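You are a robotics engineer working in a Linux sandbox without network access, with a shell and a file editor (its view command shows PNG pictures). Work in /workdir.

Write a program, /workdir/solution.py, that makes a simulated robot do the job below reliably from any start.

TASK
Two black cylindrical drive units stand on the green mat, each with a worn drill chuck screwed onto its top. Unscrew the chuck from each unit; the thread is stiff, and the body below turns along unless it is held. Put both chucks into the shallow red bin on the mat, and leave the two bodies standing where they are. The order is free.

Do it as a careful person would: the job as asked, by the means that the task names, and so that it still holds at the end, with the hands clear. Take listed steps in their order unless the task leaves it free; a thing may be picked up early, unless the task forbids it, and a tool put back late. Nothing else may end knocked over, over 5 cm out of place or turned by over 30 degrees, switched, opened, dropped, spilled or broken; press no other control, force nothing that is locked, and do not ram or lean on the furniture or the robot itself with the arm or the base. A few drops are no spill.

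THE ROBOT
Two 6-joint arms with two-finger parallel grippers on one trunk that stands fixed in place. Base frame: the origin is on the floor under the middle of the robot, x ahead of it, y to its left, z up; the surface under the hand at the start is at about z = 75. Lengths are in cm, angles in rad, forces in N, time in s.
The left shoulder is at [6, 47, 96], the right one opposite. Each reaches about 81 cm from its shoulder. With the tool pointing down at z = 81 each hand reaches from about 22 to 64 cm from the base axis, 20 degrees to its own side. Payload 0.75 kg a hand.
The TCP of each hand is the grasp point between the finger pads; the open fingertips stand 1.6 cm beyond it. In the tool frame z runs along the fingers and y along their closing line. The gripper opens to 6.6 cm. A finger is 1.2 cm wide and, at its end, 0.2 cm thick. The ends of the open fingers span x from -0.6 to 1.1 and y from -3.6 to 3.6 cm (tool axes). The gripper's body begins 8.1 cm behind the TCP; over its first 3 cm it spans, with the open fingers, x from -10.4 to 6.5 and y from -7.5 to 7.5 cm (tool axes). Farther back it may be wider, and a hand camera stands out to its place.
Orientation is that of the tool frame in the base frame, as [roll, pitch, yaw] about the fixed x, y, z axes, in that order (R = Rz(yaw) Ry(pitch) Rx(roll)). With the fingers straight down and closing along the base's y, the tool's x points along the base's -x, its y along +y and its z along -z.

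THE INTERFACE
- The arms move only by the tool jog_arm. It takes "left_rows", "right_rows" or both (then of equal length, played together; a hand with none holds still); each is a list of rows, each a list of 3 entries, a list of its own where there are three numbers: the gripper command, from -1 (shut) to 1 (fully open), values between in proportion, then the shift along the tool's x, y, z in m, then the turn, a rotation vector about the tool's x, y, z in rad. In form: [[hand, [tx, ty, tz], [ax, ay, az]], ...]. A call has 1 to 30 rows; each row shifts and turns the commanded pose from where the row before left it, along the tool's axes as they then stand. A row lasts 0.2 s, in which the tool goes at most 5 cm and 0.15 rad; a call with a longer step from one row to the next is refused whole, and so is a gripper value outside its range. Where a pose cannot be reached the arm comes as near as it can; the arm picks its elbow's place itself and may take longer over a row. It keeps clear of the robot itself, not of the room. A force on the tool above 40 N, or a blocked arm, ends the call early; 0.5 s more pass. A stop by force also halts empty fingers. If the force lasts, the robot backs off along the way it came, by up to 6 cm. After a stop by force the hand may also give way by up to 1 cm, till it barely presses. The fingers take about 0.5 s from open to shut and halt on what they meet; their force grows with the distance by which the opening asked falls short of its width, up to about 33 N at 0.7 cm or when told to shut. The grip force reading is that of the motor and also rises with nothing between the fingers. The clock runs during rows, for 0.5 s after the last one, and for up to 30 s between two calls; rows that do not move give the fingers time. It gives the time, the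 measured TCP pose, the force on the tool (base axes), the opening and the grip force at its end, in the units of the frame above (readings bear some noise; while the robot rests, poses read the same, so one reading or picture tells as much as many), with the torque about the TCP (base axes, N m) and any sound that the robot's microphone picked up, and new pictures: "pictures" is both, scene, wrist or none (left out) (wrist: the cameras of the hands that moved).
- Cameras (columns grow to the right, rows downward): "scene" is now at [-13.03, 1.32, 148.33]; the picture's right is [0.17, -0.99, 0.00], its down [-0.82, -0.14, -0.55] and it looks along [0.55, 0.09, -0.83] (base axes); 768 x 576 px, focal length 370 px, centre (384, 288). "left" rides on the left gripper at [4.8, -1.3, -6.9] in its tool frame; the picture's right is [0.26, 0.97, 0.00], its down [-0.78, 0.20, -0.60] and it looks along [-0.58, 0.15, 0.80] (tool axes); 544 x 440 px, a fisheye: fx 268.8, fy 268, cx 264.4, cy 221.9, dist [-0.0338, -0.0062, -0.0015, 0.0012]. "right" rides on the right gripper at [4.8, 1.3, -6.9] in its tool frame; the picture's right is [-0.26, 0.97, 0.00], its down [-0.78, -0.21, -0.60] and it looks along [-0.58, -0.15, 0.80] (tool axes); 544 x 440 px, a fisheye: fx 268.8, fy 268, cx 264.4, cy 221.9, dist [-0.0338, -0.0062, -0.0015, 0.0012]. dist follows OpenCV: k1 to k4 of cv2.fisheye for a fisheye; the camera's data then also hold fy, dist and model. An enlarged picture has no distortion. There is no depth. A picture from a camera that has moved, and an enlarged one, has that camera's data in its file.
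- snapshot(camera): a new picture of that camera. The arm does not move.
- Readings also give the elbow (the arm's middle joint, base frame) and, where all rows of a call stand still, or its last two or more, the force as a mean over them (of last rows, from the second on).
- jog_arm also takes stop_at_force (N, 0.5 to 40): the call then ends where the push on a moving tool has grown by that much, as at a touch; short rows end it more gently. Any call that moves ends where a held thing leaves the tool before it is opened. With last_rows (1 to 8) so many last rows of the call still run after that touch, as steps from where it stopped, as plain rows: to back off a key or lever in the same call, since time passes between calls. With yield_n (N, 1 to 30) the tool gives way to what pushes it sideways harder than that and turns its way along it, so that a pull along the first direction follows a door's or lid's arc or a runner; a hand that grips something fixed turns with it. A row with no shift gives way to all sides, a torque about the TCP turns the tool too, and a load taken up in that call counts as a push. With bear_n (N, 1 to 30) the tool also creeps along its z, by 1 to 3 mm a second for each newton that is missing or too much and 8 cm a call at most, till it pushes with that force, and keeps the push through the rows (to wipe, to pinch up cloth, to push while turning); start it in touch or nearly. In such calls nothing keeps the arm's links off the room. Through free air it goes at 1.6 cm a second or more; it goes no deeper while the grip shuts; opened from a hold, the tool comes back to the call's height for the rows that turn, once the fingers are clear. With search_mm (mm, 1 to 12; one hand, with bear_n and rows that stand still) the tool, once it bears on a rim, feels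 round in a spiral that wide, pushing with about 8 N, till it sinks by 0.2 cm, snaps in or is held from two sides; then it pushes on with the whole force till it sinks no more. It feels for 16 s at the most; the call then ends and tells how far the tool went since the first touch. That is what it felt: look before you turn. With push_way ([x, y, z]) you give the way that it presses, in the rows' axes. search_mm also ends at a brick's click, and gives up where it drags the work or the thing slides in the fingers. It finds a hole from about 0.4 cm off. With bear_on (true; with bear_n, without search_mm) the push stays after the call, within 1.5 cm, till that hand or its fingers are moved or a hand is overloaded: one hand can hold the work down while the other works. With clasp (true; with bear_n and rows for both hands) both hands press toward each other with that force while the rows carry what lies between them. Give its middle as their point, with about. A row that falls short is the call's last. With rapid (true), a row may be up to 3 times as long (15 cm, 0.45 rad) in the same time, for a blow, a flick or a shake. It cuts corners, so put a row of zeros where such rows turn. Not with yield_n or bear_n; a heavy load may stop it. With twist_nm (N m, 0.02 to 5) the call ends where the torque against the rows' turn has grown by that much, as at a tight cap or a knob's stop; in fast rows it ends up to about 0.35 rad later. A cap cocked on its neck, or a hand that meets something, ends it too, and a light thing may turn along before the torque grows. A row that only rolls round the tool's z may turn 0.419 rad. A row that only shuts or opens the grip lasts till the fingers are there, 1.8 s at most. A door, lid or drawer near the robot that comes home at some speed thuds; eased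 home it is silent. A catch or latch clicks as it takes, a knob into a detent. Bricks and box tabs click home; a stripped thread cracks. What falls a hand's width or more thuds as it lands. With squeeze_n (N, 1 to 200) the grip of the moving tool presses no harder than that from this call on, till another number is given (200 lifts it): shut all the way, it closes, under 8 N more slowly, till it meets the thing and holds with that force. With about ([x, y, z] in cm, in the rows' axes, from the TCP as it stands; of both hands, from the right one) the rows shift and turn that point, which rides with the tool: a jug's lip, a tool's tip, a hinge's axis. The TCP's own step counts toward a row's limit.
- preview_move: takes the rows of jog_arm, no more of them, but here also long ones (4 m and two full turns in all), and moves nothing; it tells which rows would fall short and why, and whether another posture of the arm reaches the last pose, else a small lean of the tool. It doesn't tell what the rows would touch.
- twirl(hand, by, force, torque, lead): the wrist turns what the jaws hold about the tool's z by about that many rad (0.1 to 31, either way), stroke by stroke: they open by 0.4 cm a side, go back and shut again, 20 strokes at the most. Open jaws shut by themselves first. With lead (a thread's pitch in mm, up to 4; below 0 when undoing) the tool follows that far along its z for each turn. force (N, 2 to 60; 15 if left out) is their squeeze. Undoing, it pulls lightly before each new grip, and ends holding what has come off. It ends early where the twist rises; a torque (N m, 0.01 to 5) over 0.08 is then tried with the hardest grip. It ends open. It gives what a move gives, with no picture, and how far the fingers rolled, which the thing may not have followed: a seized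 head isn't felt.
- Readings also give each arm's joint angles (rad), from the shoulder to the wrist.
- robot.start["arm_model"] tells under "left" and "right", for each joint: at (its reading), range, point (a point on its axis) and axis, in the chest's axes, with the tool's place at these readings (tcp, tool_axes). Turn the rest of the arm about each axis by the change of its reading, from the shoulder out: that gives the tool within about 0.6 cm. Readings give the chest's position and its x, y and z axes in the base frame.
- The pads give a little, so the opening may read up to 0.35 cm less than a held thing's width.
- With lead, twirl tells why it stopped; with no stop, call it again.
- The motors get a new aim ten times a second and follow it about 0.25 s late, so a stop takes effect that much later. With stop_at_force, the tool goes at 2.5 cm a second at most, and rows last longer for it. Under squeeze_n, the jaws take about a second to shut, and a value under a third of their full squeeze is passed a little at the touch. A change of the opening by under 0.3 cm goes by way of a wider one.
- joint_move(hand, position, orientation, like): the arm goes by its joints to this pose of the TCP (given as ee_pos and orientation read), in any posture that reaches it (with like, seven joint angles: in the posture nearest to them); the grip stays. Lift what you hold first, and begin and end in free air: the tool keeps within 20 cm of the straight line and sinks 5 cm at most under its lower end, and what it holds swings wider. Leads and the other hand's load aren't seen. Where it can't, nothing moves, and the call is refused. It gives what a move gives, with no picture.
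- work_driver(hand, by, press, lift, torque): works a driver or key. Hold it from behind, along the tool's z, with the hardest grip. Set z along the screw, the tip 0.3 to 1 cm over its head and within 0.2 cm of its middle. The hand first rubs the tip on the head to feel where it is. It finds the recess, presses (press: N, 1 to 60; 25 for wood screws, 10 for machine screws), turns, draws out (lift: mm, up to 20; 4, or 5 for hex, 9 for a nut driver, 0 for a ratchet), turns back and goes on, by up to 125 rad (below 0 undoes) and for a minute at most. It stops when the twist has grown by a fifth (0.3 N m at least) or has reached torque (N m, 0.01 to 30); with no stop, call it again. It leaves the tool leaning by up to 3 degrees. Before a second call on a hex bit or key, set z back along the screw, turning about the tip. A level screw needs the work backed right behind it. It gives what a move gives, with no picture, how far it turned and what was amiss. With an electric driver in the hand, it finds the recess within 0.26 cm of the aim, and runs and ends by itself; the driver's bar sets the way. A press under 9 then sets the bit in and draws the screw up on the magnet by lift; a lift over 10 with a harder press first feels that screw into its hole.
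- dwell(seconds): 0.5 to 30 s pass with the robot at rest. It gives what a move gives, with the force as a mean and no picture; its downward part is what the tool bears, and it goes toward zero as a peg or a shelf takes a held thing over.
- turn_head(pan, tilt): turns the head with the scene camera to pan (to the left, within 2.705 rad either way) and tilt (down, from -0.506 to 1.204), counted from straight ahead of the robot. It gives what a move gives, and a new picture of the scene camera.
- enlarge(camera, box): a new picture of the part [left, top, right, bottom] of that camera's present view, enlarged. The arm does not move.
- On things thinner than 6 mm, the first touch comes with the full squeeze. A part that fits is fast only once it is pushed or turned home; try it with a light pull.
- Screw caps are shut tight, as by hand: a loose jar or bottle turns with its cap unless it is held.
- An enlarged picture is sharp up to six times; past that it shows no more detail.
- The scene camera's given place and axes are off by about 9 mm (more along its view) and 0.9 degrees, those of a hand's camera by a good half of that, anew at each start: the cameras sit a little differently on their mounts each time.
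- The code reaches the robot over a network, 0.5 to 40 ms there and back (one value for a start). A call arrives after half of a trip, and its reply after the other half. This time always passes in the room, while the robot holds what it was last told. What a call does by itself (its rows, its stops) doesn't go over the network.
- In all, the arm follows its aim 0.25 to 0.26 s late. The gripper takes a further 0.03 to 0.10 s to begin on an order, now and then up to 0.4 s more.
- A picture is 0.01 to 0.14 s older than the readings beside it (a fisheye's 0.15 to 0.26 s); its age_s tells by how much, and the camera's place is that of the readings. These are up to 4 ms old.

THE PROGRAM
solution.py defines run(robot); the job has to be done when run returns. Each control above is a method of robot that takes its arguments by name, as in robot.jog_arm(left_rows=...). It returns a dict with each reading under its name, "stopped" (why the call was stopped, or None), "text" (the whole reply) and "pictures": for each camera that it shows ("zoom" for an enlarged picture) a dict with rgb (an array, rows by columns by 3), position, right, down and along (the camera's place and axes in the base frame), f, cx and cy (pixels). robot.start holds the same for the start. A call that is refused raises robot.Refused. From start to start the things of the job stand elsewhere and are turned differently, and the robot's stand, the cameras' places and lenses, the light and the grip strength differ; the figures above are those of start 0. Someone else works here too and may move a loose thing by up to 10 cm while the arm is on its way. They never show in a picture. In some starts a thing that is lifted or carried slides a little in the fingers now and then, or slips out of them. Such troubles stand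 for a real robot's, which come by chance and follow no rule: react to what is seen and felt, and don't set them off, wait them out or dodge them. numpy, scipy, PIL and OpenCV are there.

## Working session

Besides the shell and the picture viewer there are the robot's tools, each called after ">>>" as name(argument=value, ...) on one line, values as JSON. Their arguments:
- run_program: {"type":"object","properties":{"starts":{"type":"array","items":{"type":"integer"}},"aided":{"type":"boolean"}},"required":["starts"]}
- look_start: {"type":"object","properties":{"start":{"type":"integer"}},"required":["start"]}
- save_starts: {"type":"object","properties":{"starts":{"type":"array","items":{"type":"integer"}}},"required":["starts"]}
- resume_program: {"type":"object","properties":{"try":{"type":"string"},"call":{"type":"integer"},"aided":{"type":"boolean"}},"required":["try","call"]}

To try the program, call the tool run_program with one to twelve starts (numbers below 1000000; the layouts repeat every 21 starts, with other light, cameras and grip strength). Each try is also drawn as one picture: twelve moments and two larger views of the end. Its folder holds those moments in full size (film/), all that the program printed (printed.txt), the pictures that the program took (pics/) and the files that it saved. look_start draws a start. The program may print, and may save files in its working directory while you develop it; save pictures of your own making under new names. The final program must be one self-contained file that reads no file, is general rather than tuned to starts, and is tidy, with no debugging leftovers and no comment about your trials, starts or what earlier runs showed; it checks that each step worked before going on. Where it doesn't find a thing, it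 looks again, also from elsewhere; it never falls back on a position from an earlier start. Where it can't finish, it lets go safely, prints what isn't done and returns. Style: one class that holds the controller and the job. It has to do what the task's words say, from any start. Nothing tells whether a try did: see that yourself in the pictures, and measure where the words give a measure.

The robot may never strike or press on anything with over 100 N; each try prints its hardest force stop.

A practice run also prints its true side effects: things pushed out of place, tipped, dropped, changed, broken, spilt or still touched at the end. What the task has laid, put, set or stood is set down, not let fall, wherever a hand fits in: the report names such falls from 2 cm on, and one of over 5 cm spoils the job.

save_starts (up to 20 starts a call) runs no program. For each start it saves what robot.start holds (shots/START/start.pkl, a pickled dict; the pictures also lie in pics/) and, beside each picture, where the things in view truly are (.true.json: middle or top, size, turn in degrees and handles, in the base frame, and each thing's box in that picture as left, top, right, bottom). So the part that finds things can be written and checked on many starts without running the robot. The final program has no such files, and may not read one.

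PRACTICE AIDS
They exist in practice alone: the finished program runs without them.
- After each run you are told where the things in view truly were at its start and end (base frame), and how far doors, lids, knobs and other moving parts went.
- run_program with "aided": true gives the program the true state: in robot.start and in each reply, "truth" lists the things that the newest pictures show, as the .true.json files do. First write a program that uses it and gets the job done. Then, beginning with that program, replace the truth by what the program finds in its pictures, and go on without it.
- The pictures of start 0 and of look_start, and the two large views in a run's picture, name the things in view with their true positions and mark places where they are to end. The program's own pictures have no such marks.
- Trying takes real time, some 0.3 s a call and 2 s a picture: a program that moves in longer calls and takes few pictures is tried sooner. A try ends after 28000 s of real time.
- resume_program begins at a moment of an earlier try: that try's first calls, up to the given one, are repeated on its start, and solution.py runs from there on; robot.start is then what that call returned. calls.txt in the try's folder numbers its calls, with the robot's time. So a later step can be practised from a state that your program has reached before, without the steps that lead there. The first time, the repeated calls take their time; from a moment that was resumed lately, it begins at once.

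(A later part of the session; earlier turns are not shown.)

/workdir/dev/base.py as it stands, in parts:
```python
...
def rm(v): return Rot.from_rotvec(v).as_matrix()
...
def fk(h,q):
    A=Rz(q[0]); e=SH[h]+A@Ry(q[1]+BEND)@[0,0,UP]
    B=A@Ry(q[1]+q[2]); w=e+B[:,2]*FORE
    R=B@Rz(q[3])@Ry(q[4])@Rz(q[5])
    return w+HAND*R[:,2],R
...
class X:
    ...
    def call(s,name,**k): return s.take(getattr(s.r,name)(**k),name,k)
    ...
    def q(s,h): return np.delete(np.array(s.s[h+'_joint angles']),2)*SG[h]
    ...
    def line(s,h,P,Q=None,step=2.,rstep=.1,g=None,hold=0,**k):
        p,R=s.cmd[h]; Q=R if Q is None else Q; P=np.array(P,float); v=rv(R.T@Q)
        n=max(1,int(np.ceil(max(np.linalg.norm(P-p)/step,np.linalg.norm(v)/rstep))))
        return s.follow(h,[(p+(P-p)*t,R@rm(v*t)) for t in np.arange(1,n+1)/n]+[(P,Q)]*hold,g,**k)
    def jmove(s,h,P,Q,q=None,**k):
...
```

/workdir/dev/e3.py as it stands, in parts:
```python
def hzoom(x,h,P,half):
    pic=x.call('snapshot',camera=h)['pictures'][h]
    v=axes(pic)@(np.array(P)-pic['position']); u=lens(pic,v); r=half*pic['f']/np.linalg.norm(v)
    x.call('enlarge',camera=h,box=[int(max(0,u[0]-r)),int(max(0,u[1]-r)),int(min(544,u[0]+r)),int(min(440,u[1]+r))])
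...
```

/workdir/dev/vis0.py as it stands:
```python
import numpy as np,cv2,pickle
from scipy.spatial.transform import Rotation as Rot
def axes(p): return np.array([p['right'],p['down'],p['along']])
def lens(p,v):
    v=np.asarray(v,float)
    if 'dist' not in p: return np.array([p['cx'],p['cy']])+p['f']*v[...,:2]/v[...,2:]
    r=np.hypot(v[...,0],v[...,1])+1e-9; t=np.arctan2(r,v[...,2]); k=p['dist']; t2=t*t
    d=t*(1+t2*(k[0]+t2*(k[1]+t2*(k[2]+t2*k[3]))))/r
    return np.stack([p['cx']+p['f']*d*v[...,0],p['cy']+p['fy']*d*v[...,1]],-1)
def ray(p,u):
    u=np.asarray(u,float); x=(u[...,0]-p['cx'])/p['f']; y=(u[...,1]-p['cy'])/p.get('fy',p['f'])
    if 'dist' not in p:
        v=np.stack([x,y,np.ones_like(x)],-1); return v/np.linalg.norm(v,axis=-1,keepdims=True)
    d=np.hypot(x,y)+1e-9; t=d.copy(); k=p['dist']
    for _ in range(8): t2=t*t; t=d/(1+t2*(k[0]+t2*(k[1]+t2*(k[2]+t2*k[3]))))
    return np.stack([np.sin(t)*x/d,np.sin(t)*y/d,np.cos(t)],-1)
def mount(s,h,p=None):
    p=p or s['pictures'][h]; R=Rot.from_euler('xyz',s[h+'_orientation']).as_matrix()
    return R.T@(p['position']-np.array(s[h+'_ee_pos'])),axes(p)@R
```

```bash
cd /workdir; r=runs/007_start1; python3 - <<'EOF'
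import cv2,numpy as np
r='runs/007_start1/'
ims=[cv2.imread(r+f) for f in ('p004_zoom.png','p007_zoom.png','p014_zoom.png')]
print([i.shape for i in ims])
ims=[(255*(i/255.)**.65).astype(np.uint8) for i in ims]
H=max(i.shape[0] for i in ims)
cv2.imwrite('pics/g.png',np.hstack([np.pad(i,((0,H-i.shape[0]),(0,0),(0,0))) for i in ims]))
EOF
```

```text
[(544, 544, 3), (544, 544, 3), (544, 544, 3)]
```

View /workdir/pics/g.png

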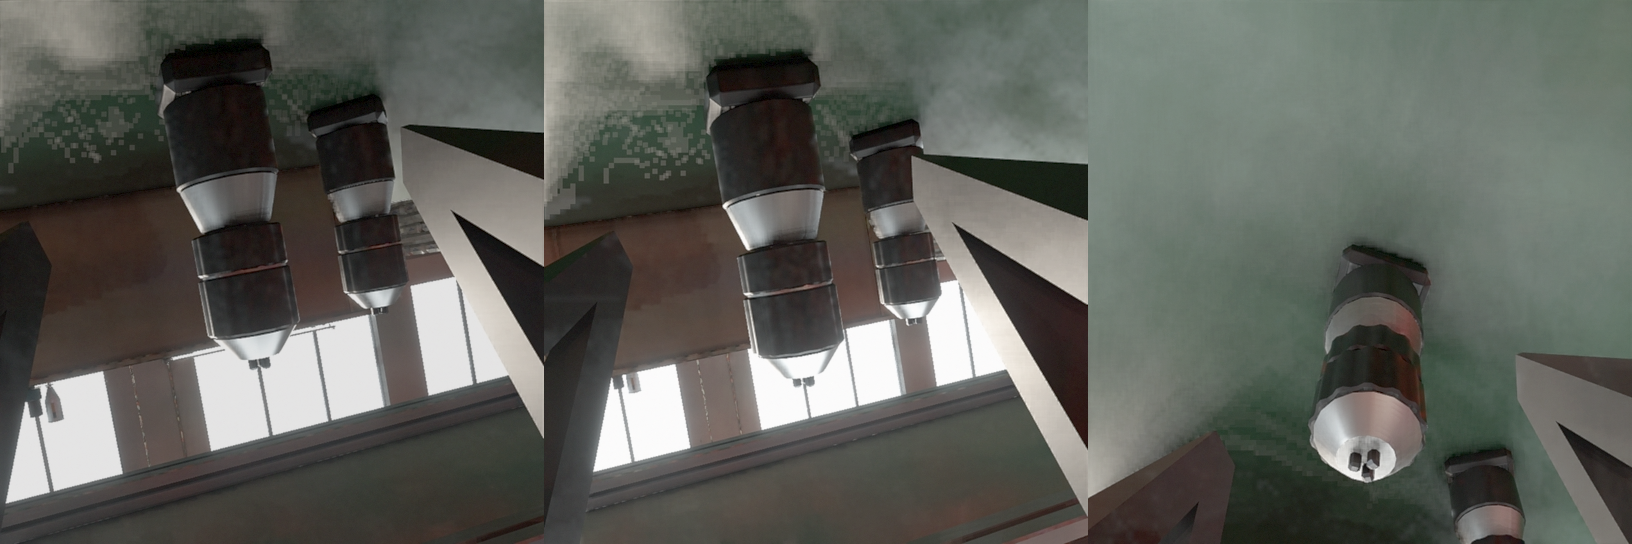

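```bash
cd /workdir; cat >> dev/vis0.py <<'EOF'
def load(run,n,c=None):
    log=pickle.load(open(run+'/log.pkl','rb'))
    pics=log[n][2]['pictures']; c=c or list(pics)[0]
    p=dict(pics[c]); p['rgb']=cv2.imread(run+'/'+p['file'])[:,:,::-1].copy()
    s=[l[2] for l in log[:n+1] if 'left_ee_pos' in l[2]][-1]
    return p,s
EOF
python3 - <<'EOF'
import sys; sys.path.insert(0,'dev'); from vis0 import *
from scipy.optimize import least_squares
p,s=load('runs/007_start1',4)
A=axes(p)
# axis points: top of jaws, and middle of the silver cone's lower ring ends, sleeve ends
top=ray(p,[260.5,367.5]); m1=ray(p,[178,189])+ray(p,[276,172]); m1/=np.linalg.norm(m1)
n=np.cross(top,m1); n/=np.linalg.norm(n)
up=A@[0,0,1]; print('roll err',np.degrees(np.arcsin(up@n))); up-=n*(up@n); up/=np.linalg.norm(up)
ang=np.arccos(ray(p,[200,281])@ray(p,[291,267])); 
m2=ray(p,[200,281])+ray(p,[291,267]); m2/=np.linalg.norm(m2)
out=[]
for dp in (0,4):
    u2=Rot.from_rotvec(n*np.radians(dp)).apply(up)
    f=np.cross(n,u2); f*=np.sign(f[2]); 
    D=2.1/np.sin(ang/2)*(m2@f); T=top*D/(top@f); print(D,T@u2)
    S=60; hh,rr=np.mgrid[14.5:-1:-1/S,-3.5:3.5:1/S]
    P=T+(hh[...,None]-13.6)*u2+rr[...,None]*n
    u=lens(p,P).astype(np.float32); im=cv2.remap(p['rgb'][:,:,::-1].copy(),u[...,0],u[...,1],cv2.INTER_CUBIC); im=(255*(im/255.)**.6).astype(np.uint8)
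    for h in range(15):
        for r in range(-3,4): cv2.circle(im,(int((r+3.5)*S),int((14.5-h)*S)),2,(0,255,255),-1)
        cv2.putText(im,str(h),(2,int((14.5-h)*S)),0,.5,(0,255,255),1)
    out.append(im)
cv2.imwrite('pics/g.png',np.hstack(out))
EOF
```

```text
roll err 1.991534240190677
25.09696099329399 2.7158344696622163
25.148572302203483 4.514137654415669
```

View /workdir/pics/g.png

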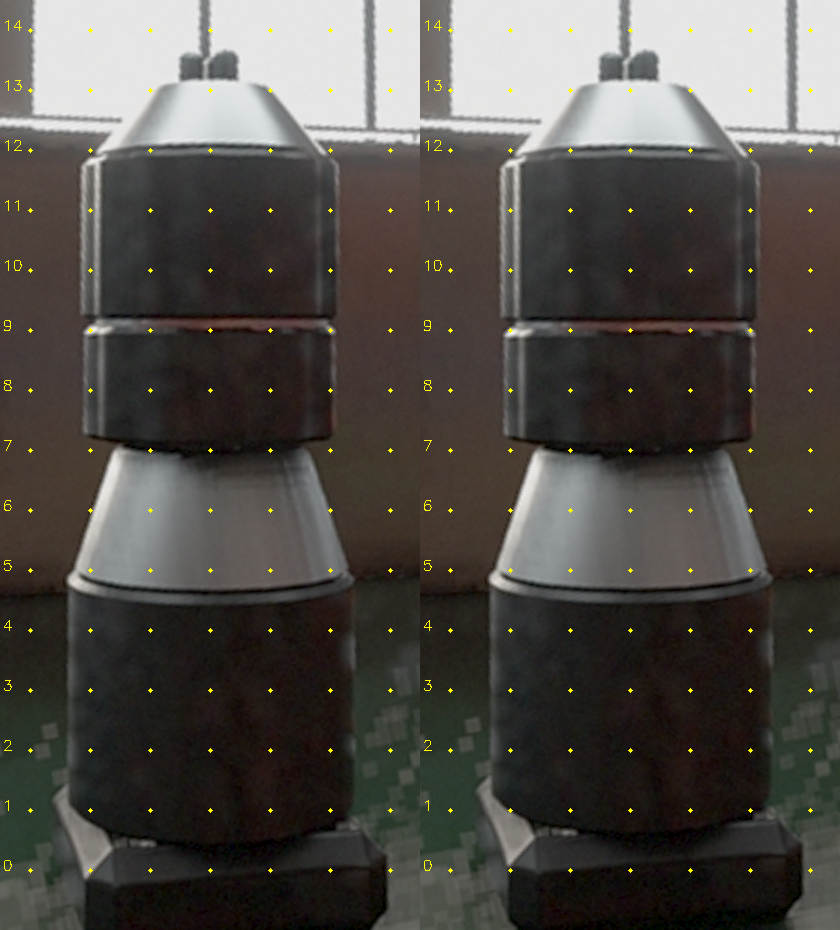

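```bash
cd /workdir; cat > dev/e4.py <<'EOF'
def run(robot):
    x=X(robot); rng=np.random.default_rng(1); D=[]
    for h,sg in (('right',1),('left',-1)):
        for base in (np.array([.3*sg,.75,1.3,0,1.0,0]),np.array([.3*sg,.5,1.9,-.5*sg,-.6,.4*sg]),np.array([0,0.,1.7,0,1.4,0])):
            base=base.copy()
            if base[1]>.7: base[1]=.45; base[2]=1.35; base[4]=1.2
            x.jmove(h,None,None,q=base); qc=base.copy()
            D.append((h,qc.copy(),x.q(h),x.s[h+'_ft_force']))
            for k in range(14):
                d=rng.normal(0,1,6)*[.02,.02,.02,.03,.03,.03]*rng.choice([.4,1,2]); d-=(qc-base)*.3
                qc=qc+d; P,Q=fk(h,qc); x.line(h,P,Q,hold=(2 if k%2 else 0))
                D.append((h,qc.copy(),x.q(h),x.s[h+'_ft_force']))
            x.call('dwell',seconds=3); D.append((h,qc.copy(),x.q(h),x.s[h+'_ft_force']))
    pickle.dump(D,open('D.pkl','wb'))
EOF
cat dev/base.py dev/vis0.py dev/e4.py > solution.py
```

```text
(no output)
```

>>> run_program(starts=[0,2])

```text
start 0: the program ran to its end; ended at 124 s after 96 calls; force stops 0; side effects: none; picture: runs/008_start0/film.png
truly, at the start (base frame, cm): drive unit middle [59.9, 4.7, 78.6], turned -162.0 degrees; keyless chuck middle [59.9, 4.7, 85.5], turned -162.0 degrees; parts bin middle [39.7, 8.3, 77.3], turned -131.0 degrees; drive unit middle [59.8, -4.4, 78.6], turned -159.0 degrees; keyless chuck middle [59.8, -4.4, 85.5], turned -159.0 degrees
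truly, at the end (base frame, cm): drive unit middle [59.9, 4.7, 78.6], turned -162.0 degrees; keyless chuck middle [59.9, 4.7, 85.5], turned -162.0 degrees; parts bin middle [39.7, 8.3, 77.3], turned -131.0 degrees; drive unit middle [59.8, -4.4, 78.6], turned -159.0 degrees; keyless chuck middle [59.8, -4.4, 85.5], turned -159.0 degrees
   >> 33 jog_arm right hand out of reach, approached as far as the arm can: row 5 (row 5: the arm can't take that pose from this posture; short by 1.2 cm and 0.052 rad)
   >> 34 jog_arm right hand out of reach, approached as far as the arm can: row 1 (row 1: the arm can't take that pose from this posture; short by 0.9 cm and 0.017 rad)

start 2: the program ran to its end; ended at 125 s after 96 calls; force stops 0; side effects: none; picture: runs/008_start2/film.png
truly, at the start (base frame, cm): drive unit middle [54.6, 14.6, 78.6], turned -55.0 degrees; keyless chuck middle [54.6, 14.6, 85.5], turned -55.0 degrees; parts bin middle [40.9, 13.3, 77.2], turned -95.0 degrees; drive unit middle [55.9, -5.5, 78.6], turned -91.0 degrees; keyless chuck middle [55.9, -5.5, 85.5], turned -91.0 degrees
truly, at the end (base frame, cm): drive unit middle [54.6, 14.6, 78.6], turned -55.0 degrees; keyless chuck middle [54.6, 14.6, 85.5], turned -55.0 degrees; parts bin middle [40.9, 13.3, 77.2], turned -95.0 degrees; drive unit middle [55.9, -5.5, 78.6], turned -91.0 degrees; keyless chuck middle [55.9, -5.5, 85.5], turned -91.0 degrees
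   >> 33 jog_arm right hand out of reach, approached as far as the arm can: row 5 (row 5: the arm can't take that pose from this posture; short by 1.8 cm and 0.087 rad)
   >> 34 jog_arm right hand out of reach, approached as far as the arm can: row 1 (row 1: the arm can't take that pose from this posture; short by 1.1 cm and 0.017 rad)
```

```bash
cd /workdir; python3 - <<'EOF'
import pickle,numpy as np
np.set_printoptions(precision=0,suppress=True,linewidth=200)
D=pickle.load(open('runs/008_start0/D.pkl','rb'))
for i in range(0,32):
    h,c,q,F=D[i]; print(i,'dcmd',(c-D[i-1][1])*1000,'dq',(q-D[i-1][2])*1000,'err',(q-c)*1000,np.array(F))
try:
    import matplotlib; print('mpl')
except Exception as e: print(e)
for st in (0,2):
  D=pickle.load(open(f'runs/008_start{st}/D.pkl','rb'))
  for b in range(6):
    S=D[b*16:b*16+15]
    q=np.array([s[2] for s in S]); c=np.array([s[1] for s in S]); dq=np.diff(q,axis=0)*1000; e=(q-c)[1:]*1000
    print(st,S[0][0],'up',np.array([np.median(e[dq[:,j]>4,j]) if (dq[:,j]>4).any() else np.nan for j in range(6)]),'down',np.array([np.median(e[dq[:,j]<-4,j]) if (dq[:,j]<-4).any() else np.nan for j in range(6)]))
EOF
```

```text
0 dcmd [ 272.  418. -282.  -34. -252.  -81.] dq [ 260.  415. -277.   -3. -246.  -98.] err [-3. -7.  8. 14. 11. -7.] [-19.  -6.  -2.]
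1 dcmd [  3.   7.   3. -16.  11.   5.] dq [  0.   6.  -2. -14.  -1.   2.] err [ -6.  -8.   3.  16.  -1. -10.] [-9. -4.  0.]
2 dcmd [ 22.  13.  11.   6.  30. -46.] dq [ 21.  12.   5.   2.  24. -40.] err [-7. -8. -3. 11. -6. -5.] [-0. -0.  3.]
3 dcmd [-11. -15.   8.   4. -21. -11.] dq [-4.  2.  0.  3. -7. -9.] err [ -0.   9. -11.  10.   7.  -2.] [8. 3. 5.]
4 dcmd [ -4.  -3.   4.  14. -38.  -7.] dq [ -2.   0.   4.   9. -35.  -9.] err [  2.  13. -10.   6.  11.  -4.] [11.  4.  5.]
5 dcmd [ -7.  -9.  -3.   4.  69. -16.] dq [-7. -2.  0.  7. 56. -9.] err [ 1. 19. -7.  9. -2.  3.] [9. 4. 0.]
6 dcmd [  81.   28.   20.  -35. -114.   32.] dq [  75.    5.   17.  -31. -105.   23.] err [ -4.  -4. -10.  12.   7.  -7.] [4. 1. 6.]
7 dcmd [-21. -55. -40.   2. -38.   7.] dq [-15. -17. -21.   0. -36.   5.] err [ 2. 34.  9. 10.  8. -9.] [-0.  1. -6.]
8 dcmd [-18.   0.  11.  33.  40. -14.] dq [-19.  -2.   0.  36.  29.  -8.] err [ 1. 32. -2. 13. -3. -3.] [11.  4. -4.]
9 dcmd [ -8.   6.   3. -17.  29.  15.] dq [ -6.   0.   2. -21.  28.  14.] err [ 3. 25. -3.  9. -4. -3.] [18.  6.  0.]
10 dcmd [-17.  10.   1. -28. -24.  16.] dq [-21.  -2.   4. -24. -16.  14.] err [-1. 14.  0. 13.  4. -6.] [13.  5.  2.]
11 dcmd [-15.  10.  10. -40.  24.  42.] dq [-10.   0.   7. -40.  16.  47.] err [ 4.  3. -3. 13. -5. -1.] [9. 2. 3.]
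12 dcmd [-34.  33.   2.  75. -11. -96.] dq [-37.  19.   3.  75.  -3. -95.] err [  1. -10.  -2.  13.   4.   0.] [4. 1. 6.]
13 dcmd [  8. -11.  -3.   1.  -7.   7.] dq [ 0.  0.  0.  1. -7.  0.] err [-7.  1.  0. 12.  3. -7.] [6. 1. 4.]
14 dcmd [12. -9. -8.  4. 20. 30.] dq [14.  0.  0.  2. 12. 27.] err [ -5.  10.   8.  10.  -5. -10.] [-7. -3. -4.]
15 dcmd [0. 0. 0. 0. 0. 0.] dq [ 0.  0. -2.  0.  2.  0.] err [ -5.  10.   6.  10.  -3. -10.] [-5. -2. -3.]
16 dcmd [    9.    46.   531.  -509. -1771.   435.] dq [   14.    26.   519.  -504. -1758.   439.] err [  0. -10.  -6.  15.  10.  -6.] [2. 2. 6.]
17 dcmd [  10.   -4.  -10.   63. -135.   -8.] dq [   9.    0.    3.   43. -129.    9.] err [-1. -6.  7. -5. 16. 11.] [-9. -2.  4.]
18 dcmd [-32.   8. -10.   7.  37.  23.] dq [-25.   6.  -9.  11.  23.  21.] err [ 5. -8.  8. -1.  2. 10.] [-16.  -3.   4.]
19 dcmd [ 16.   2.  -1. -39.  51.  -6.] dq [  9.   1.  -1. -37.  45.   0.] err [-2. -9.  8.  1. -3. 15.] [-14.  -5.   4.]
20 dcmd [  3.  -3.  13.  -9.  14. -11.] dq [  4.   0.   0. -10.  16. -16.] err [-1. -6. -5. -0. -2. 11.] [ 3. -0.  3.]
21 dcmd [  4.  -9.   8.  12.  -8. -29.] dq [  1.   0.   7.   3.  -4. -17.] err [-4.  3. -6. -9.  3. 22.] [7. 1. 2.]
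22 dcmd [ 50. -18. -25.   8. -13.  -6.] dq [ 55.   0.  -9.  16.  -9. -16.] err [ 1. 22. 10. -0.  6. 12.] [-3. -3. -6.]
23 dcmd [-23.  18.  -1.  -4.  11. -14.] dq [-20.   0.   0.  -4.   2. -12.] err [ 3.  4. 11. -0. -3. 14.] [-10.  -3.  -2.]
24 dcmd [-47.   2. -37. -77. 100.  12.] dq [-47.  -1. -38. -90. 108.  17.] err [  3.   0.  10. -13.   5.  19.] [-12.  -4.  -1.]
25 dcmd [  5.   5.  16.   9. -12.  15.] dq [ 0.  0.  0. 21. -8.  2.] err [-2. -5. -6. -2.  9.  6.] [6. 1. 4.]
26 dcmd [ 37. -24. -28. -45. -37. 105.] dq [ 35.   0. -11. -49. -40. 114.] err [-4. 19. 11. -6.  6. 15.] [-4. -1. -5.]
27 dcmd [-31.  10. -20.  23.  25. -31.] dq [-23.  -2. -19.  22.  21. -32.] err [ 4.  7. 13. -6.  2. 15.] [-9. -4. -2.]
28 dcmd [  4.   9.  34.  39.  -7. -22.] dq [  0.   2.  19.  41.  -9. -21.] err [ 1. -1. -2. -5.  1. 15.] [7. 2. 2.]
29 dcmd [ -2.  -0.  21.   3.  -2. -58.] dq [  0.   0.  18.   0.   0. -52.] err [ 2. -0. -5. -8.  3. 22.] [7. 3. 2.]
30 dcmd [-22. -46.  38.  82.  23.  19.] dq [-22. -18.  40.  78.  21.  23.] err [  2.  28.  -3. -12.   1.  26.] [ 16.   4. -10.]
31 dcmd [0. 0. 0. 0. 0. 0.] dq [ 0. -2.  3.  0.  0.  0.] err [  2.  26.   0. -12.   1.  26.] [12.  3. -9.]
No module named 'matplotlib'
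0 right up [-5. -8. -3. 11. -4. -6.] down [ 1. 34.  9. 13.  7. -2.]
0 right up [-1. -8. -4. -5.  2. 15.] down [ 3. 28. 10. -0.  6. 15.]
0 right up [  210.    nan   195.  -296. -1525.   396.] down [  219.   308.   227.  -351. -1437.   265.]
0 left up [ -1.  -9.  -6. -12.   1.   2.] down [ 4. 29.  7. -9.  8.  8.]
0 left up [ -5. -11.  -9.  -2.  -1. -11.] down [-0. 31.  9.  8.  7. -9.]
0 left up [  3.  -4. -12. -21.   1.   6.] down [ 10.  25.   8. -11.   8.  14.]
2 right up [ -5.  -6.  -7.  14.  -1. -13.] down [-1. 30.  4. 19. 11. -5.]
2 right up [-3. nan -7. -5. -5. 15.] down [ 3. 28. 10. -7.  3. 18.]
2 right up [  211.    nan   197.  -258. -1522.   440.] down [  215.   297.   227.  -460. -1480.   219.]
2 left up [ -1. -12.  -5. -14.  -2.   4.] down [ 7. 29. 10. -8.  5.  8.]
2 left up [ -2. -11.  -4.   4.  -5. -20.] down [ 3. 30.  5.  8.  6. -8.]
2 left up [  8. -11.  -8. -18.  -1.   6.] down [ 11.  26.   7. -10.  11.  14.]
```

```bash
cd /workdir; cat > dev/vis1.py <<'EOF'
def edge_maps(rgb, blur, hidden=None):
    img = cv2.GaussianBlur(np.log(rgb.astype(np.float32) + 15), (0, 0), blur)
    gx, gy = cv2.Sobel(img, -1, 1, 0) * (blur / 8), cv2.Sobel(img, -1, 0, 1) * (blur / 8)
    xx, yy, xy = (gx * gx).mean(2), (gy * gy).mean(2), (gx * gy).mean(2)
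    size = 2 * int(1.5 * blur + .5) + 1
    peak = cv2.dilate(xx + yy, np.ones((size, size), np.uint8)) + .03 ** 2
    maps = np.dstack([(xx - yy) / peak, 2 * xy / peak, gx.mean(2) / np.sqrt(peak), gy.mean(2) / np.sqrt(peak)])
    if hidden is not None:
        maps[hidden] = 0
    return maps.astype(np.float32)

def agreement(pic, maps, points, tangents, polarity):
    """points, tangents (K,N,3) in the camera's axes"""
    at = lens(pic, points).astype(np.float32)
    way = lens(pic, points + .1 * tangents) - at
    way /= np.linalg.norm(way, axis=-1, keepdims=True) + 1e-9
    nx, ny = way[..., 1], -way[..., 0]
    m = cv2.remap(maps, at[..., 0], at[..., 1], cv2.INTER_LINEAR)
    plain = m[..., 0] * (nx * nx - ny * ny) + m[..., 1] * 2 * nx * ny
    signed = (m[..., 2] * nx + m[..., 3] * ny) * polarity
    return np.where(polarity == 0, plain, signed * np.abs(signed))

def anneal(score, spread, levels, first=2500, n=300, rounds=4, seed=0):
    rng = np.random.default_rng(seed)
    spread = np.asarray(spread, float)
    x = rng.normal(size=(first, len(spread))) * spread
    x[0] = 0
    best = x[0]
    for k, level in enumerate(levels):
        f = score(level, best)
        s = f(x)
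        keep = np.argsort(-s)[:n]
        x, s = x[keep], s[keep]
        for i in range(rounds):
            elite = x[np.argsort(-s)[:n // 6]]
            pick = lambda: elite[rng.integers(len(elite), size=n)]
            size = rng.uniform(0, 1, (n, 1))
            y = pick() + .7 * size * (pick() - pick()) + rng.normal(size=x.shape) * spread * size * .25 * .45 ** k
            x, s = np.vstack([x, y]), np.r_[s, f(y)]
            keep = np.argsort(-s)[:n]
            x, s = x[keep], s[keep]
        best = x[0]
    return best, s[0]

# finger: lines near the tip
def finger_lines(width, m):
    pts, tan = [], []
    for sg in (1, -1):
        a = np.array([m[0], m[6], 1.6]); b = np.array([m[1], 0, 1.6]); a0=np.array([m[0],0,1.6])
        for p, q, n in ((a + [m[2] * 3.5, m[3] * 3.5, -3.5], a, 14), (a0, b, 8), (b, b + [-m[4] * 3.5, m[5] * 3.5, -3.5], 14)):
            t = (np.arange(n)[:, None] + .5) / n
            d = (q - p) / np.linalg.norm(q - p)
            pts.append((p + t * (q - p) + [0, width / 2, 0]) * [1, sg, 1]); tan.append(np.tile(d * [1, sg, 1] * sg, (n, 1)))
    return np.vstack(pts), np.vstack(tan)
EOF
cat > dev/t_finger.py <<'EOF'
import sys,time; sys.path.insert(0,'dev')
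exec(open('dev/vis0.py').read()); exec(open('dev/vis1.py').read())
from scipy.optimize import minimize
np.set_printoptions(precision=3,suppress=True,linewidth=200)
m=np.array([.8,-.2,.3,.45,.3,.13,.1])
data=[]
for i in range(21):
    s=pickle.load(open(f'shots/{i}/start.pkl','rb'))
    for h in ('left','right'):
        p=s['pictures'][h]; c,A=mount(s,h)
        data.append((p,c,A,{b:edge_maps(p['rgb'],b) for b in (4,2,1)}))
def ev(d,m,x,b,pol=0):
    p,c,A,M=d; P,T=finger_lines(6.6,m)
    return agreement(p,M[b],(P-c-x[:,None])@A.T,T@A.T,np.zeros(len(P))+pol).mean(1)
for it in range(4):
    res=[anneal(lambda b,best:(lambda x:ev(d,m,x,b)-.003*((x/.3)**2).sum(1)),[.35]*3,(4,2,1),first=600,n=100) for d in data]
    X=np.array([r[0] for r in res]); print(m,X.mean(0),X.std(0),np.mean([r[1] for r in res]),np.sort([r[1] for r in res])[:5])
    mu=X.mean(0); X[:,0]-=mu[0]; m[:2]-=mu[0]
    b=2 if it<2 else 1
    m=minimize(lambda m:-np.mean([ev(d,m,x[None],b)[0] for d,x in zip(data[::2],X[::2])]),m,method='Powell',options=dict(maxiter=2,xtol=.01,direc=np.eye(7)*.03)).x
print(m); print(X[0::2].mean(0),X[1::2].mean(0))
out=[]
for k in np.argsort([r[1] for r in res])[[0,1,2,3,20,30]]:
    p,c,A,M=data[k]; im=(255*(p['rgb'][:,:,::-1]/255.)**.7).astype(np.uint8); S=2
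    im=cv2.resize(im,None,fx=S,fy=S,interpolation=cv2.INTER_CUBIC)
    for u in lens(p,(finger_lines(6.6,m)[0]-c-X[k])@A.T): cv2.circle(im,tuple(int(t) for t in (u+.5)*S),1,(0,255,255),-1)
    out.append(im[120*S:290*S,80*S:470*S]); print(ev(data[k],m,X[k][None],1,1))
cv2.imwrite('pics/g.png',np.vstack([np.hstack(out[i:i+2]) for i in (0,2,4)]))
EOF
time python3 dev/t_finger.py
```

```text
[ 0.8  -0.2   0.3   0.45  0.3   0.13  0.1 ] [ 0.118  0.06  -0.031] [0.377 0.345 0.459] 0.3772219966244247 [0.258 0.281 0.288 0.288 0.315]
[ 0.675 -0.261  0.251  0.446  0.36   0.122  0.323] [-0.032  0.045 -0.019] [0.408 0.331 0.537] 0.5550236065931673 [0.417 0.466 0.479 0.488 0.504]
[ 0.69  -0.194  0.214  0.488  0.383  0.12   0.437] [-0.006  0.053 -0.033] [0.407 0.341 0.498] 0.6376087503215773 [0.387 0.467 0.534 0.549 0.553]
[ 0.708 -0.174  0.204  0.463  0.387  0.116  0.479] [-0.007  0.038 -0.031] [0.418 0.337 0.546] 0.6915759092260374 [0.552 0.573 0.575 0.588 0.59 ]
[ 0.716 -0.162  0.2    0.455  0.388  0.113  0.502]
[ 0.108  0.074 -0.184] [-0.108  0.001  0.122]
[-0.541]
[-0.432]
[-0.515]
[-0.475]
[-0.475]
[-0.634]
real	0m30.377s
user	0m27.980s
sys	0m1.554s
```

View /workdir/pics/g.png

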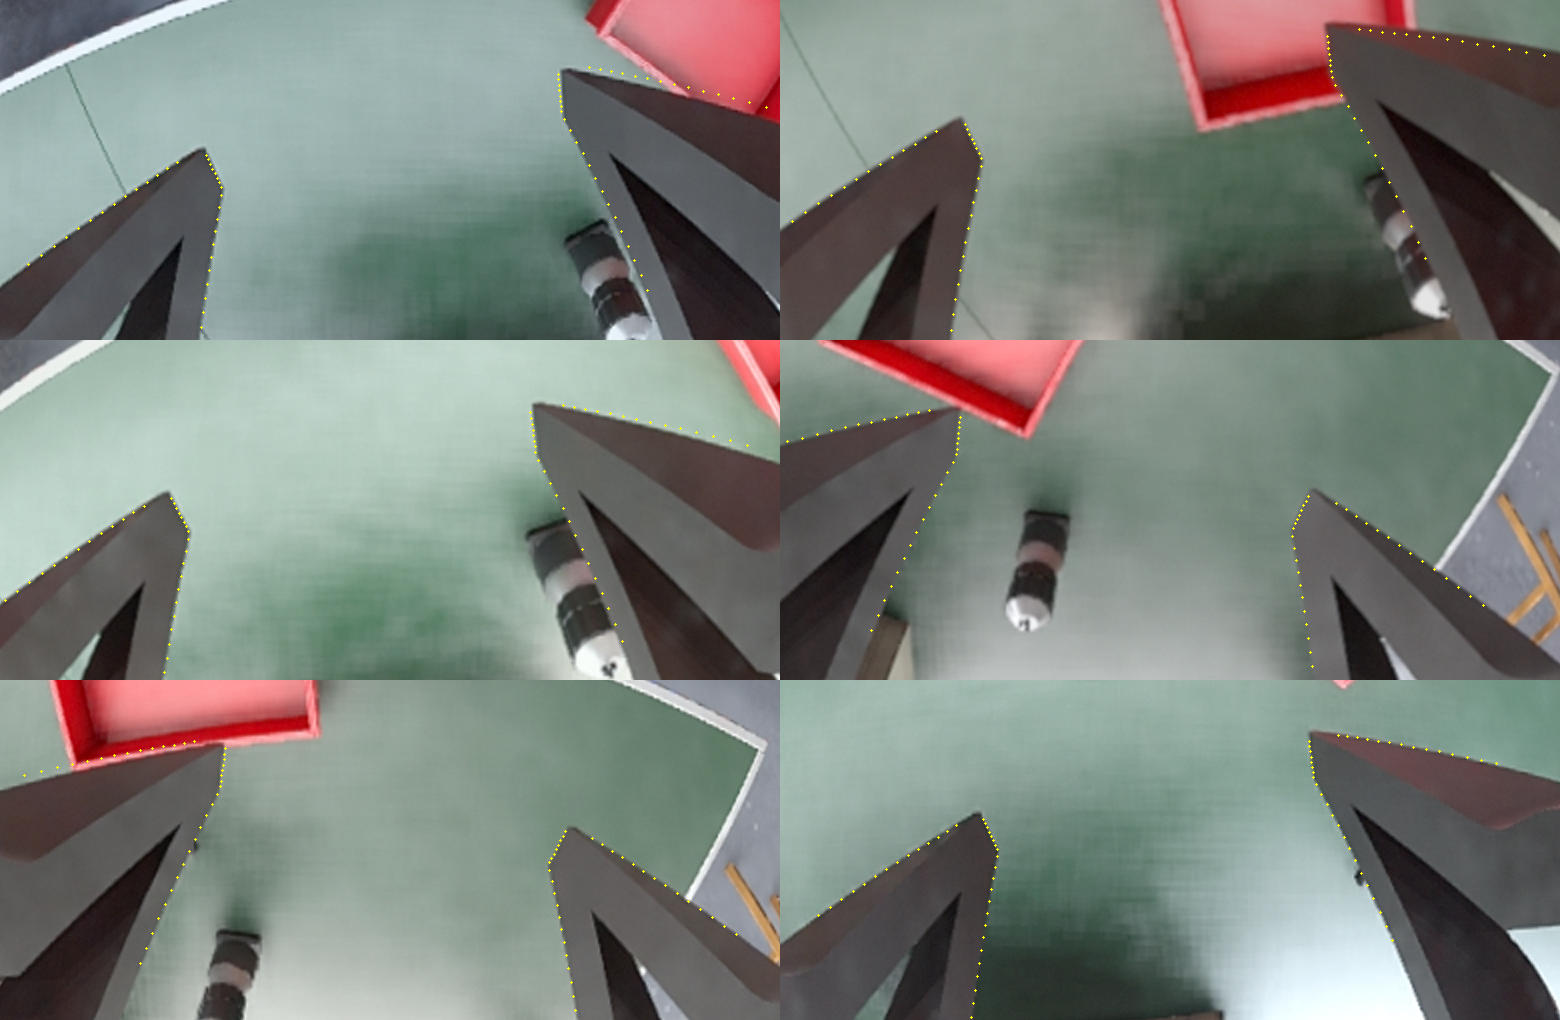

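```bash
cd /workdir; cat > dev/t_finger2.py <<'EOF'
import sys,time; sys.path.insert(0,'dev')
exec(open('dev/vis0.py').read()); exec(open('dev/vis1.py').read())
from scipy.optimize import least_squares
from scipy.sparse import lil_matrix
np.set_printoptions(precision=3,suppress=True,linewidth=200)
def lines(m):
    pts,tan=[],[]
    for sg in (1,-1):
        a=np.array([m[0],m[6],1.6]); b=np.array([m[1],m[7],1.6]); a0=np.array([m[8],m[7],1.6])
        for p,q,n in ((a+[m[2]*3.5,m[3]*3.5,-3.5],a,14),(a0,b,6),(b,b+[-m[4]*5,m[5]*5,-5],18)):
            t=(np.arange(n)[:,None]+1)/(n+1); d=(q-p)/np.linalg.norm(q-p)
            pts.append((p+t*(q-p)+[0,3.3,0])*[1,sg,1]); tan.append(np.tile(d*[1,sg,1]*sg,(n,1)))
    return np.vstack(pts),np.vstack(tan)
m0=np.array([ 0.716,-0.162,0.2,0.455,0.388,0.113,0.502])
data=[];X=[]
for i in range(21):
    s=pickle.load(open(f'shots/{i}/start.pkl','rb'))
    for h in ('left','right'):
        p=s['pictures'][h]; c,A=mount(s,h); M={b:edge_maps(p['rgb'],b) for b in (4,2,1)}
        P,T=finger_lines(6.6,m0)
        x,_=anneal(lambda b,best:(lambda x:agreement(p,M[b],(P-c-x[:,None])@A.T,T@A.T,np.zeros(len(P))).mean(1)),[.4]*3,(4,2,1),first=600,n=100)
        data.append((p,c,A,cv2.GaussianBlur(p['rgb'].astype(np.float32),(0,0),.8))); X.append(np.r_[x,0,0,0])
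X=np.array(X); m=np.array([.72,-.16,.2,.455,.388,.113,.5,0,.72])
def pr(d,x,P): return lens(d[0],(P-d[1]-x[:3])@(Rot.from_rotvec(x[3:]).as_matrix()@d[2]).T)
for rg in (7,5,3,2):
    obs=[]; P,T=lines(m)
    for d,x in zip(data,X):
        u=pr(d,x,P); w=pr(d,x,P+.1*T)-u; w/=np.linalg.norm(w,axis=1,keepdims=True); n=np.c_[w[:,1],-w[:,0]]
        t=np.arange(-rg,rg+.01,.1); g=(u[:,None]+t[:,None]*n[:,None]).astype(np.float32)
        pf=np.sqrt(cv2.remap(d[3],(g[...,0]+.5*n[:,:1]).astype(np.float32),(g[...,1]+.5*n[:,1:]).astype(np.float32),cv2.INTER_CUBIC).clip(1))-np.sqrt(cv2.remap(d[3],(g[...,0]-.5*n[:,:1]).astype(np.float32),(g[...,1]-.5*n[:,1:]).astype(np.float32),cv2.INTER_CUBIC).clip(1))
        k=np.linalg.norm(pf,axis=2).argmax(1); obs.append((u+t[k][:,None]*n,n))
    N=len(P)
    def res(v):
        m=v[:9]; X=v[9:].reshape(-1,6); P,_=lines(m)
        return np.concatenate([np.r_[((pr(d,x,P)-o[0])*o[1]).sum(1),x[:3]/.4*.5,x[3:]/.007*.5] for d,x,o in zip(data,X,obs)]+[[m[7]*10]])
    S=lil_matrix((42*(N+6)+1,9+42*6)); S[:,:9]=1
    for k in range(42): S[k*(N+6):(k+1)*(N+6),9+6*k:15+6*k]=1
    r=least_squares(res,np.r_[m,X.ravel()],jac_sparsity=S,loss='soft_l1',f_scale=.7,x_scale='jac',max_nfev=60,tr_options=dict(maxiter=500,atol=1e-10,btol=1e-10)); m=r.x[:9]; X=r.x[9:].reshape(-1,6)
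    print(m,np.median(np.abs(r.fun)),X.mean(0),X.std(0))
out=[]
for k in (1,3,10,12,20,31):
    p=data[k][0]; im=(255*(p['rgb'][:,:,::-1]/255.)**.7).astype(np.uint8); S=2
    im=cv2.resize(im,None,fx=S,fy=S,interpolation=cv2.INTER_CUBIC)
    for u in pr(data[k],X[k],lines(m)[0]): cv2.circle(im,tuple(int(t) for t in (u+.5)*S),1,(0,255,255),-1)
    out.append(im[120*S:290*S,80*S:470*S])
cv2.imwrite('pics/g.png',np.vstack([np.hstack(out[i:i+2]) for i in (0,2,4)]))
np.save('dev/mounts.npy',X); print(X[:6])
EOF
time python3 dev/t_finger2.py
```

```text
[ 0.86  -0.074  0.2    0.433  0.363  0.097  0.222 -0.051  0.654] 0.18211825232102807 [ 0.002  0.01   0.105  0.    -0.003 -0.002] [0.401 0.327 0.534 0.006 0.008 0.005]
[ 0.858 -0.073  0.202  0.426  0.361  0.097  0.23  -0.051  0.55 ] 0.1697827120588251 [ 0.002  0.01   0.1   -0.    -0.003 -0.002] [0.396 0.331 0.532 0.006 0.008 0.005]
[ 0.856 -0.075  0.202  0.425  0.36   0.097  0.235 -0.05   0.537] 0.16630376494291627 [ 0.003  0.013  0.098 -0.    -0.003 -0.002] [0.396 0.329 0.536 0.006 0.008 0.005]
[ 0.856 -0.076  0.202  0.424  0.359  0.097  0.235 -0.05   0.469] 0.16366138814600822 [ 0.003  0.014  0.098  0.    -0.002 -0.002] [0.396 0.325 0.536 0.006 0.007 0.005]
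[[ 0.487 -0.441 -0.615  0.008  0.002  0.003]
 [ 0.054 -0.361  0.327  0.003 -0.003  0.013]
 [ 0.384 -0.191 -0.462  0.    -0.008 -0.   ]
 [-0.173 -0.128 -0.048  0.008  0.002 -0.003]
 [ 1.034  0.298 -0.382 -0.004  0.001  0.001]
 [-0.087  0.208  0.35  -0.001 -0.009 -0.006]]
real	0m34.189s
user	0m33.951s
sys	0m0.428s
```

```bash
cd /workdir; cat > dev/vis2.py <<'EOF'
def finger_outline(width):
    pts, tan = [], []
    for side in (1, -1):
        for p, q, n in (((1.56, 1.72, -1.9), (.86, .235, 1.6), 14), ((.86, -.05, 1.6), (-.08, -.05, 1.6), 8), ((-.08, -.05, 1.6), (-1.87, .435, -3.4), 16)):
            p, q = (np.array(v) * [1, side, 1] + [0, side * width / 2, 0] for v in (p, q))
            pts.append(np.linspace(p, q, n + 2)[1:-1]); tan.append(np.tile(side * (q - p) / np.linalg.norm(q - p), (n, 1)))
    return np.vstack(pts), np.vstack(tan)

def calibrate(p, c, A, width):
    P, T = finger_outline(width)
    def score(blur, best):
        M = edge_maps(p['rgb'], blur)
        def f(x):
            Q = A @ Rot.from_rotvec(x[:, 3:]).as_matrix()
            return agreement(p, M, np.einsum('kij,knj->kni', Q, P - c - x[:, None, :3]), np.einsum('kij,nj->kni', Q, T), -np.ones(len(P))).mean(1) - .003 * ((x / sp) ** 2).sum(1)
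        return f
    sp = np.array([.45] * 3 + [.006] * 3)
    x, s = anneal(score, sp, (5, 3, 1.5, 1), first=1500, n=200)
    return c + x[:3], A @ rm(x[3:]), s

def finger_mask(p, c, A, width):
    mask = np.zeros(p['rgb'].shape[:2], np.uint8)
    for side in (1, -1):
        V = np.array([(.9, .25, 1.65), (.9, -.1, 1.65), (-.1, -.1, 1.65), (-.1, .25, 1.65), (2.1, 2.9, -4.2), (3.1, 3.1, -5.4), (3.1, .6, -5.4), (-2.6, .6, -5.4), (-2.6, 3.1, -5.4),(-2,.8,-7),(2.2,.8,-7)])
        V = (V + [0, width / 2, 0]) * [1, side, 1]
        E = (V[:, None, None] + np.linspace(0, 1, 5)[:, None] * (V[None, :, None] - V[:, None, None]))
        u = lens(p, (E - c) @ A.T).reshape(-1, 5, 2)
        cv2.fillConvexPoly(mask, cv2.convexHull(u.reshape(-1, 2).astype(np.int32)), 1)
    return cv2.dilate(mask, np.ones((5, 5), np.uint8)) > 0

# height, radius, step in brightness upward
BODY = [(1.8, 2.3, 0), (5.1, 2.3, 1), (7.15, 1.5, 0)]
CHUCK = [(7.3, 2.04, -1), (9.2, 2.05, 0), (11.9, 2.08, 0), (12.0, 1.88, 1), (13.1, .9, 0)]
UNIT = BODY + CHUCK
def outline(shape, out, up):
    h, r, step = np.array(shape).T
    pts, tan, pol = [], [], []
    for i in range(len(h) - 1):
        slope = (r[i + 1] - r[i]) / (h[i + 1] - h[i])
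        c = (r[i] + slope * (up - h[i])) / out
        if abs(c) < 1 and h[i + 1] - h[i] > .5:
            for a in (np.arccos(c), -np.arccos(c)):
                p, q = ([r[k] * np.cos(a), r[k] * np.sin(a), h[k]] for k in (i, i + 1))
                line = np.linspace(p, q, int((h[i + 1] - h[i]) * 3) + 3)[1:-1]
                pts += list(line); tan += [np.subtract(q, p) / np.linalg.norm(np.subtract(q, p))] * len(line); pol += [0] * len(line)
    for i in range(len(h)):
        if step[i] or i == len(h) - 1 or h[i]==9.2:
            a = np.linspace(-np.pi, np.pi, int(r[i] * 16), endpoint=False)
            pts += list(np.c_[r[i] * np.cos(a), r[i] * np.sin(a), np.full(len(a), h[i])]); tan += list(np.c_[-np.sin(a), np.cos(a), 0 * a]); pol += [step[i]] * len(a)
    pts, tan, pol = np.array(pts), np.array(tan), np.array(pol)
    sight = [out, 0, up] - pts
    path = pts[:, None] + np.geomspace(.3, 14, 24)[:, None] * (sight / np.linalg.norm(sight, axis=1, keepdims=True))[:, None]
    seen = (np.hypot(path[..., 0], path[..., 1]) > np.interp(path[..., 2], h, r, -1, -1) - .05).all(1)
    return pts[seen], tan[seen], pol[seen]

def frames(foot, axis, eye):
    to = eye - foot
    up = (to * axis).sum(-1, keepdims=True)
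    e = to - up * axis
    out = np.linalg.norm(e, axis=-1, keepdims=True)
    e = e / out
    return np.stack([e, np.cross(axis, e), axis], -2), out[..., 0], up[..., 0]

def fit_solid(pic, shape, foot, axis, spread, tilt, hidden=None, **kw):
    """pic: position/axes in the frame of foot, axis."""
    eye, A = pic['position'], axes(pic)
    mid = (shape[0][0] + shape[-1][0]) / 2
    side = frames(foot, axis, eye)[0]
    sp = np.r_[np.broadcast_to(spread, 3), tilt, tilt]
    def pose(x):
        a = axis + x[..., 3:] @ side[:2]
        a = a / np.linalg.norm(a, axis=-1, keepdims=True)
        return foot + x[..., :3] + mid * (axis - a), a
    def score(level, best):
        f0, a0 = pose(best)
        px = pic['f'] / np.linalg.norm(f0 + mid * a0 - eye)
        maps = edge_maps(pic['rgb'], max(level * px, .9), hidden)
        P, T, pol = outline(shape, *frames(f0, a0, eye)[1:])
        def f(x):
            ft, a = pose(x)
            F = frames(ft, a, eye)[0] @ A.T
            return agreement(pic, maps, P @ F + ((ft - eye) @ A.T)[:, None], T @ F, pol).mean(1) - .004 * ((x / sp) ** 2).sum(1)
        return f
    x, s = anneal(score, sp, (.4, .25, .14, .08, .05), **kw)
    return (*pose(x), s)

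def draw(pic, shape, foot, axis, im=None, col=None):
    if im is None: im = (255 * (pic['rgb'][:, :, ::-1] / 255.) ** .7).astype(np.uint8).copy()
    F, out, up = frames(foot, axis, pic['position']); P, T, pol = outline(shape, out, up)
    for u, k in zip(lens(pic, (P @ F + foot - pic['position']) @ axes(pic).T), pol):
        cv2.circle(im, tuple(int(round(t)) for t in u), 1, col or [(0, 255, 255), (0, 0, 255), (255, 100, 0)][int(k)], -1)
    return im
def hand_view(p, s, h, cal):
    q = dict(p); R = Rot.from_euler('xyz', s[h + '_orientation']).as_matrix()
    q['position'] = np.array(s[h + '_ee_pos']) + R @ cal[0]; q['right'], q['down'], q['along'] = cal[1] @ R.T
    return q
EOF
cat > dev/t_unit.py <<'EOF'
import sys,time; sys.path.insert(0,'dev')
for f in ('base','vis0','vis1','vis2'): exec(open(f'dev/{f}.py').read())
out=[]
for run,st,U,ns in (('runs/006_start0',0,[59.8,-4.4,75],(4,8,13)),('runs/007_start1',1,[52.1,-17,75],(3,6,10,13,4,14))):
    s0=pickle.load(open(f'shots/{st}/start.pkl','rb')); h='right'
    t=time.time(); cal=calibrate(s0['pictures'][h],*mount(s0,h),6.6); print(cal[0]-mount(s0,h)[0],cal[2],time.time()-t)
    for n in ns:
        p,s=load(run,n); q=hand_view(p,s,h,cal); m=finger_mask(q,cal[0],cal[1],6.6)
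        U0=np.array(U,float)+([3,2,0] if (st,n)==(0,13) else 0)
        for seed in (0,1,2):
            t=time.time(); f,a,sc=fit_solid(q,UNIT,U0,np.array([0,0,1.]),1.5,.07,m,seed=seed); print(n,f-U0,np.degrees(a[:2]),round(sc,2),round(time.time()-t,2))
        im=draw(q,UNIT,f,a); im[m]=im[m]*.7+[60,0,0]; out.append(im[:440])
cv2.imwrite('pics/g.png',np.vstack([np.hstack(out[i:i+3]) for i in (0,3,6)]))
EOF
python3 dev/t_unit.py
```

```text
[ 0.01 -0.39  0.3 ] 0.7731261123036475 0.48717498779296875
4 [-1.75  3.    1.33] [-2.39 -0.83] 0.35 0.89
4 [-1.76  2.99  1.33] [-2.29 -0.75] 0.35 0.88
4 [-0.89 -0.39  1.12] [-0.6  -1.63] 0.2 0.67
8 [-0.08  0.47  1.41] [-1.07  3.98] 0.15 0.68
8 [-0.05  0.45  1.4 ] [-0.6   4.86] 0.15 0.8
8 [-0.04  0.4   1.14] [-0.41  5.22] 0.16 0.78
13 [-2.2   2.46  0.98] [-0.14 -0.04] 0.29 0.97
13 [-2.39  2.29  0.91] [1.11 1.2 ] 0.29 0.83
13 [-1.95  2.77  0.98] [-1.79 -2.15] 0.31 0.73
[-0.24 -0.19 -0.09] 0.6343030759237065 0.5981965065002441
3 [ 0.82 -0.1  -3.03] [-0.28 -2.58] 0.39 0.81
3 [ 0.85 -0.11 -3.02] [-0.6  -2.57] 0.39 0.76
3 [ 0.82 -0.11 -3.03] [-0.43 -2.57] 0.39 0.87
6 [ 1.81  0.33 -1.89] [ 0.11 -3.26] 0.46 0.9
6 [ 1.79  0.32 -1.89] [ 0.15 -3.22] 0.46 0.84
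6 [ 1.89  0.34 -1.89] [-0.19 -3.3 ] 0.46 0.84
10 [2.79 1.59 0.43] [-2.93 -3.12] 0.5 0.93
10 [2.76 1.58 0.42] [-2.79 -3.09] 0.5 1.01
10 [2.73 1.54 0.38] [-2.52 -2.84] 0.5 0.94
13 [ 2.55  1.18 -0.31] [-2.29 -2.2 ] 0.54 0.94
13 [ 2.57  1.19 -0.33] [-2.38 -2.23] 0.54 0.97
13 [ 2.57  1.18 -0.31] [-2.44 -2.22] 0.54 0.97
4 [ 0.64 -0.17 -2.54] [ 0.73 -2.14] 0.44 1.03
4 [ 0.65 -0.19 -2.55] [ 0.9 -2. ] 0.44 0.99
4 [ 0.67 -0.16 -2.51] [ 0.21 -2.31] 0.43 1.03
14 [2.74 1.39 0.12] [-3.05 -2.95] 0.45 1.18
14 [2.74 1.41 0.14] [-3.09 -3.09] 0.45 1.1
14 [2.75 1.43 0.13] [-3.08 -3.19] 0.45 0.84
```

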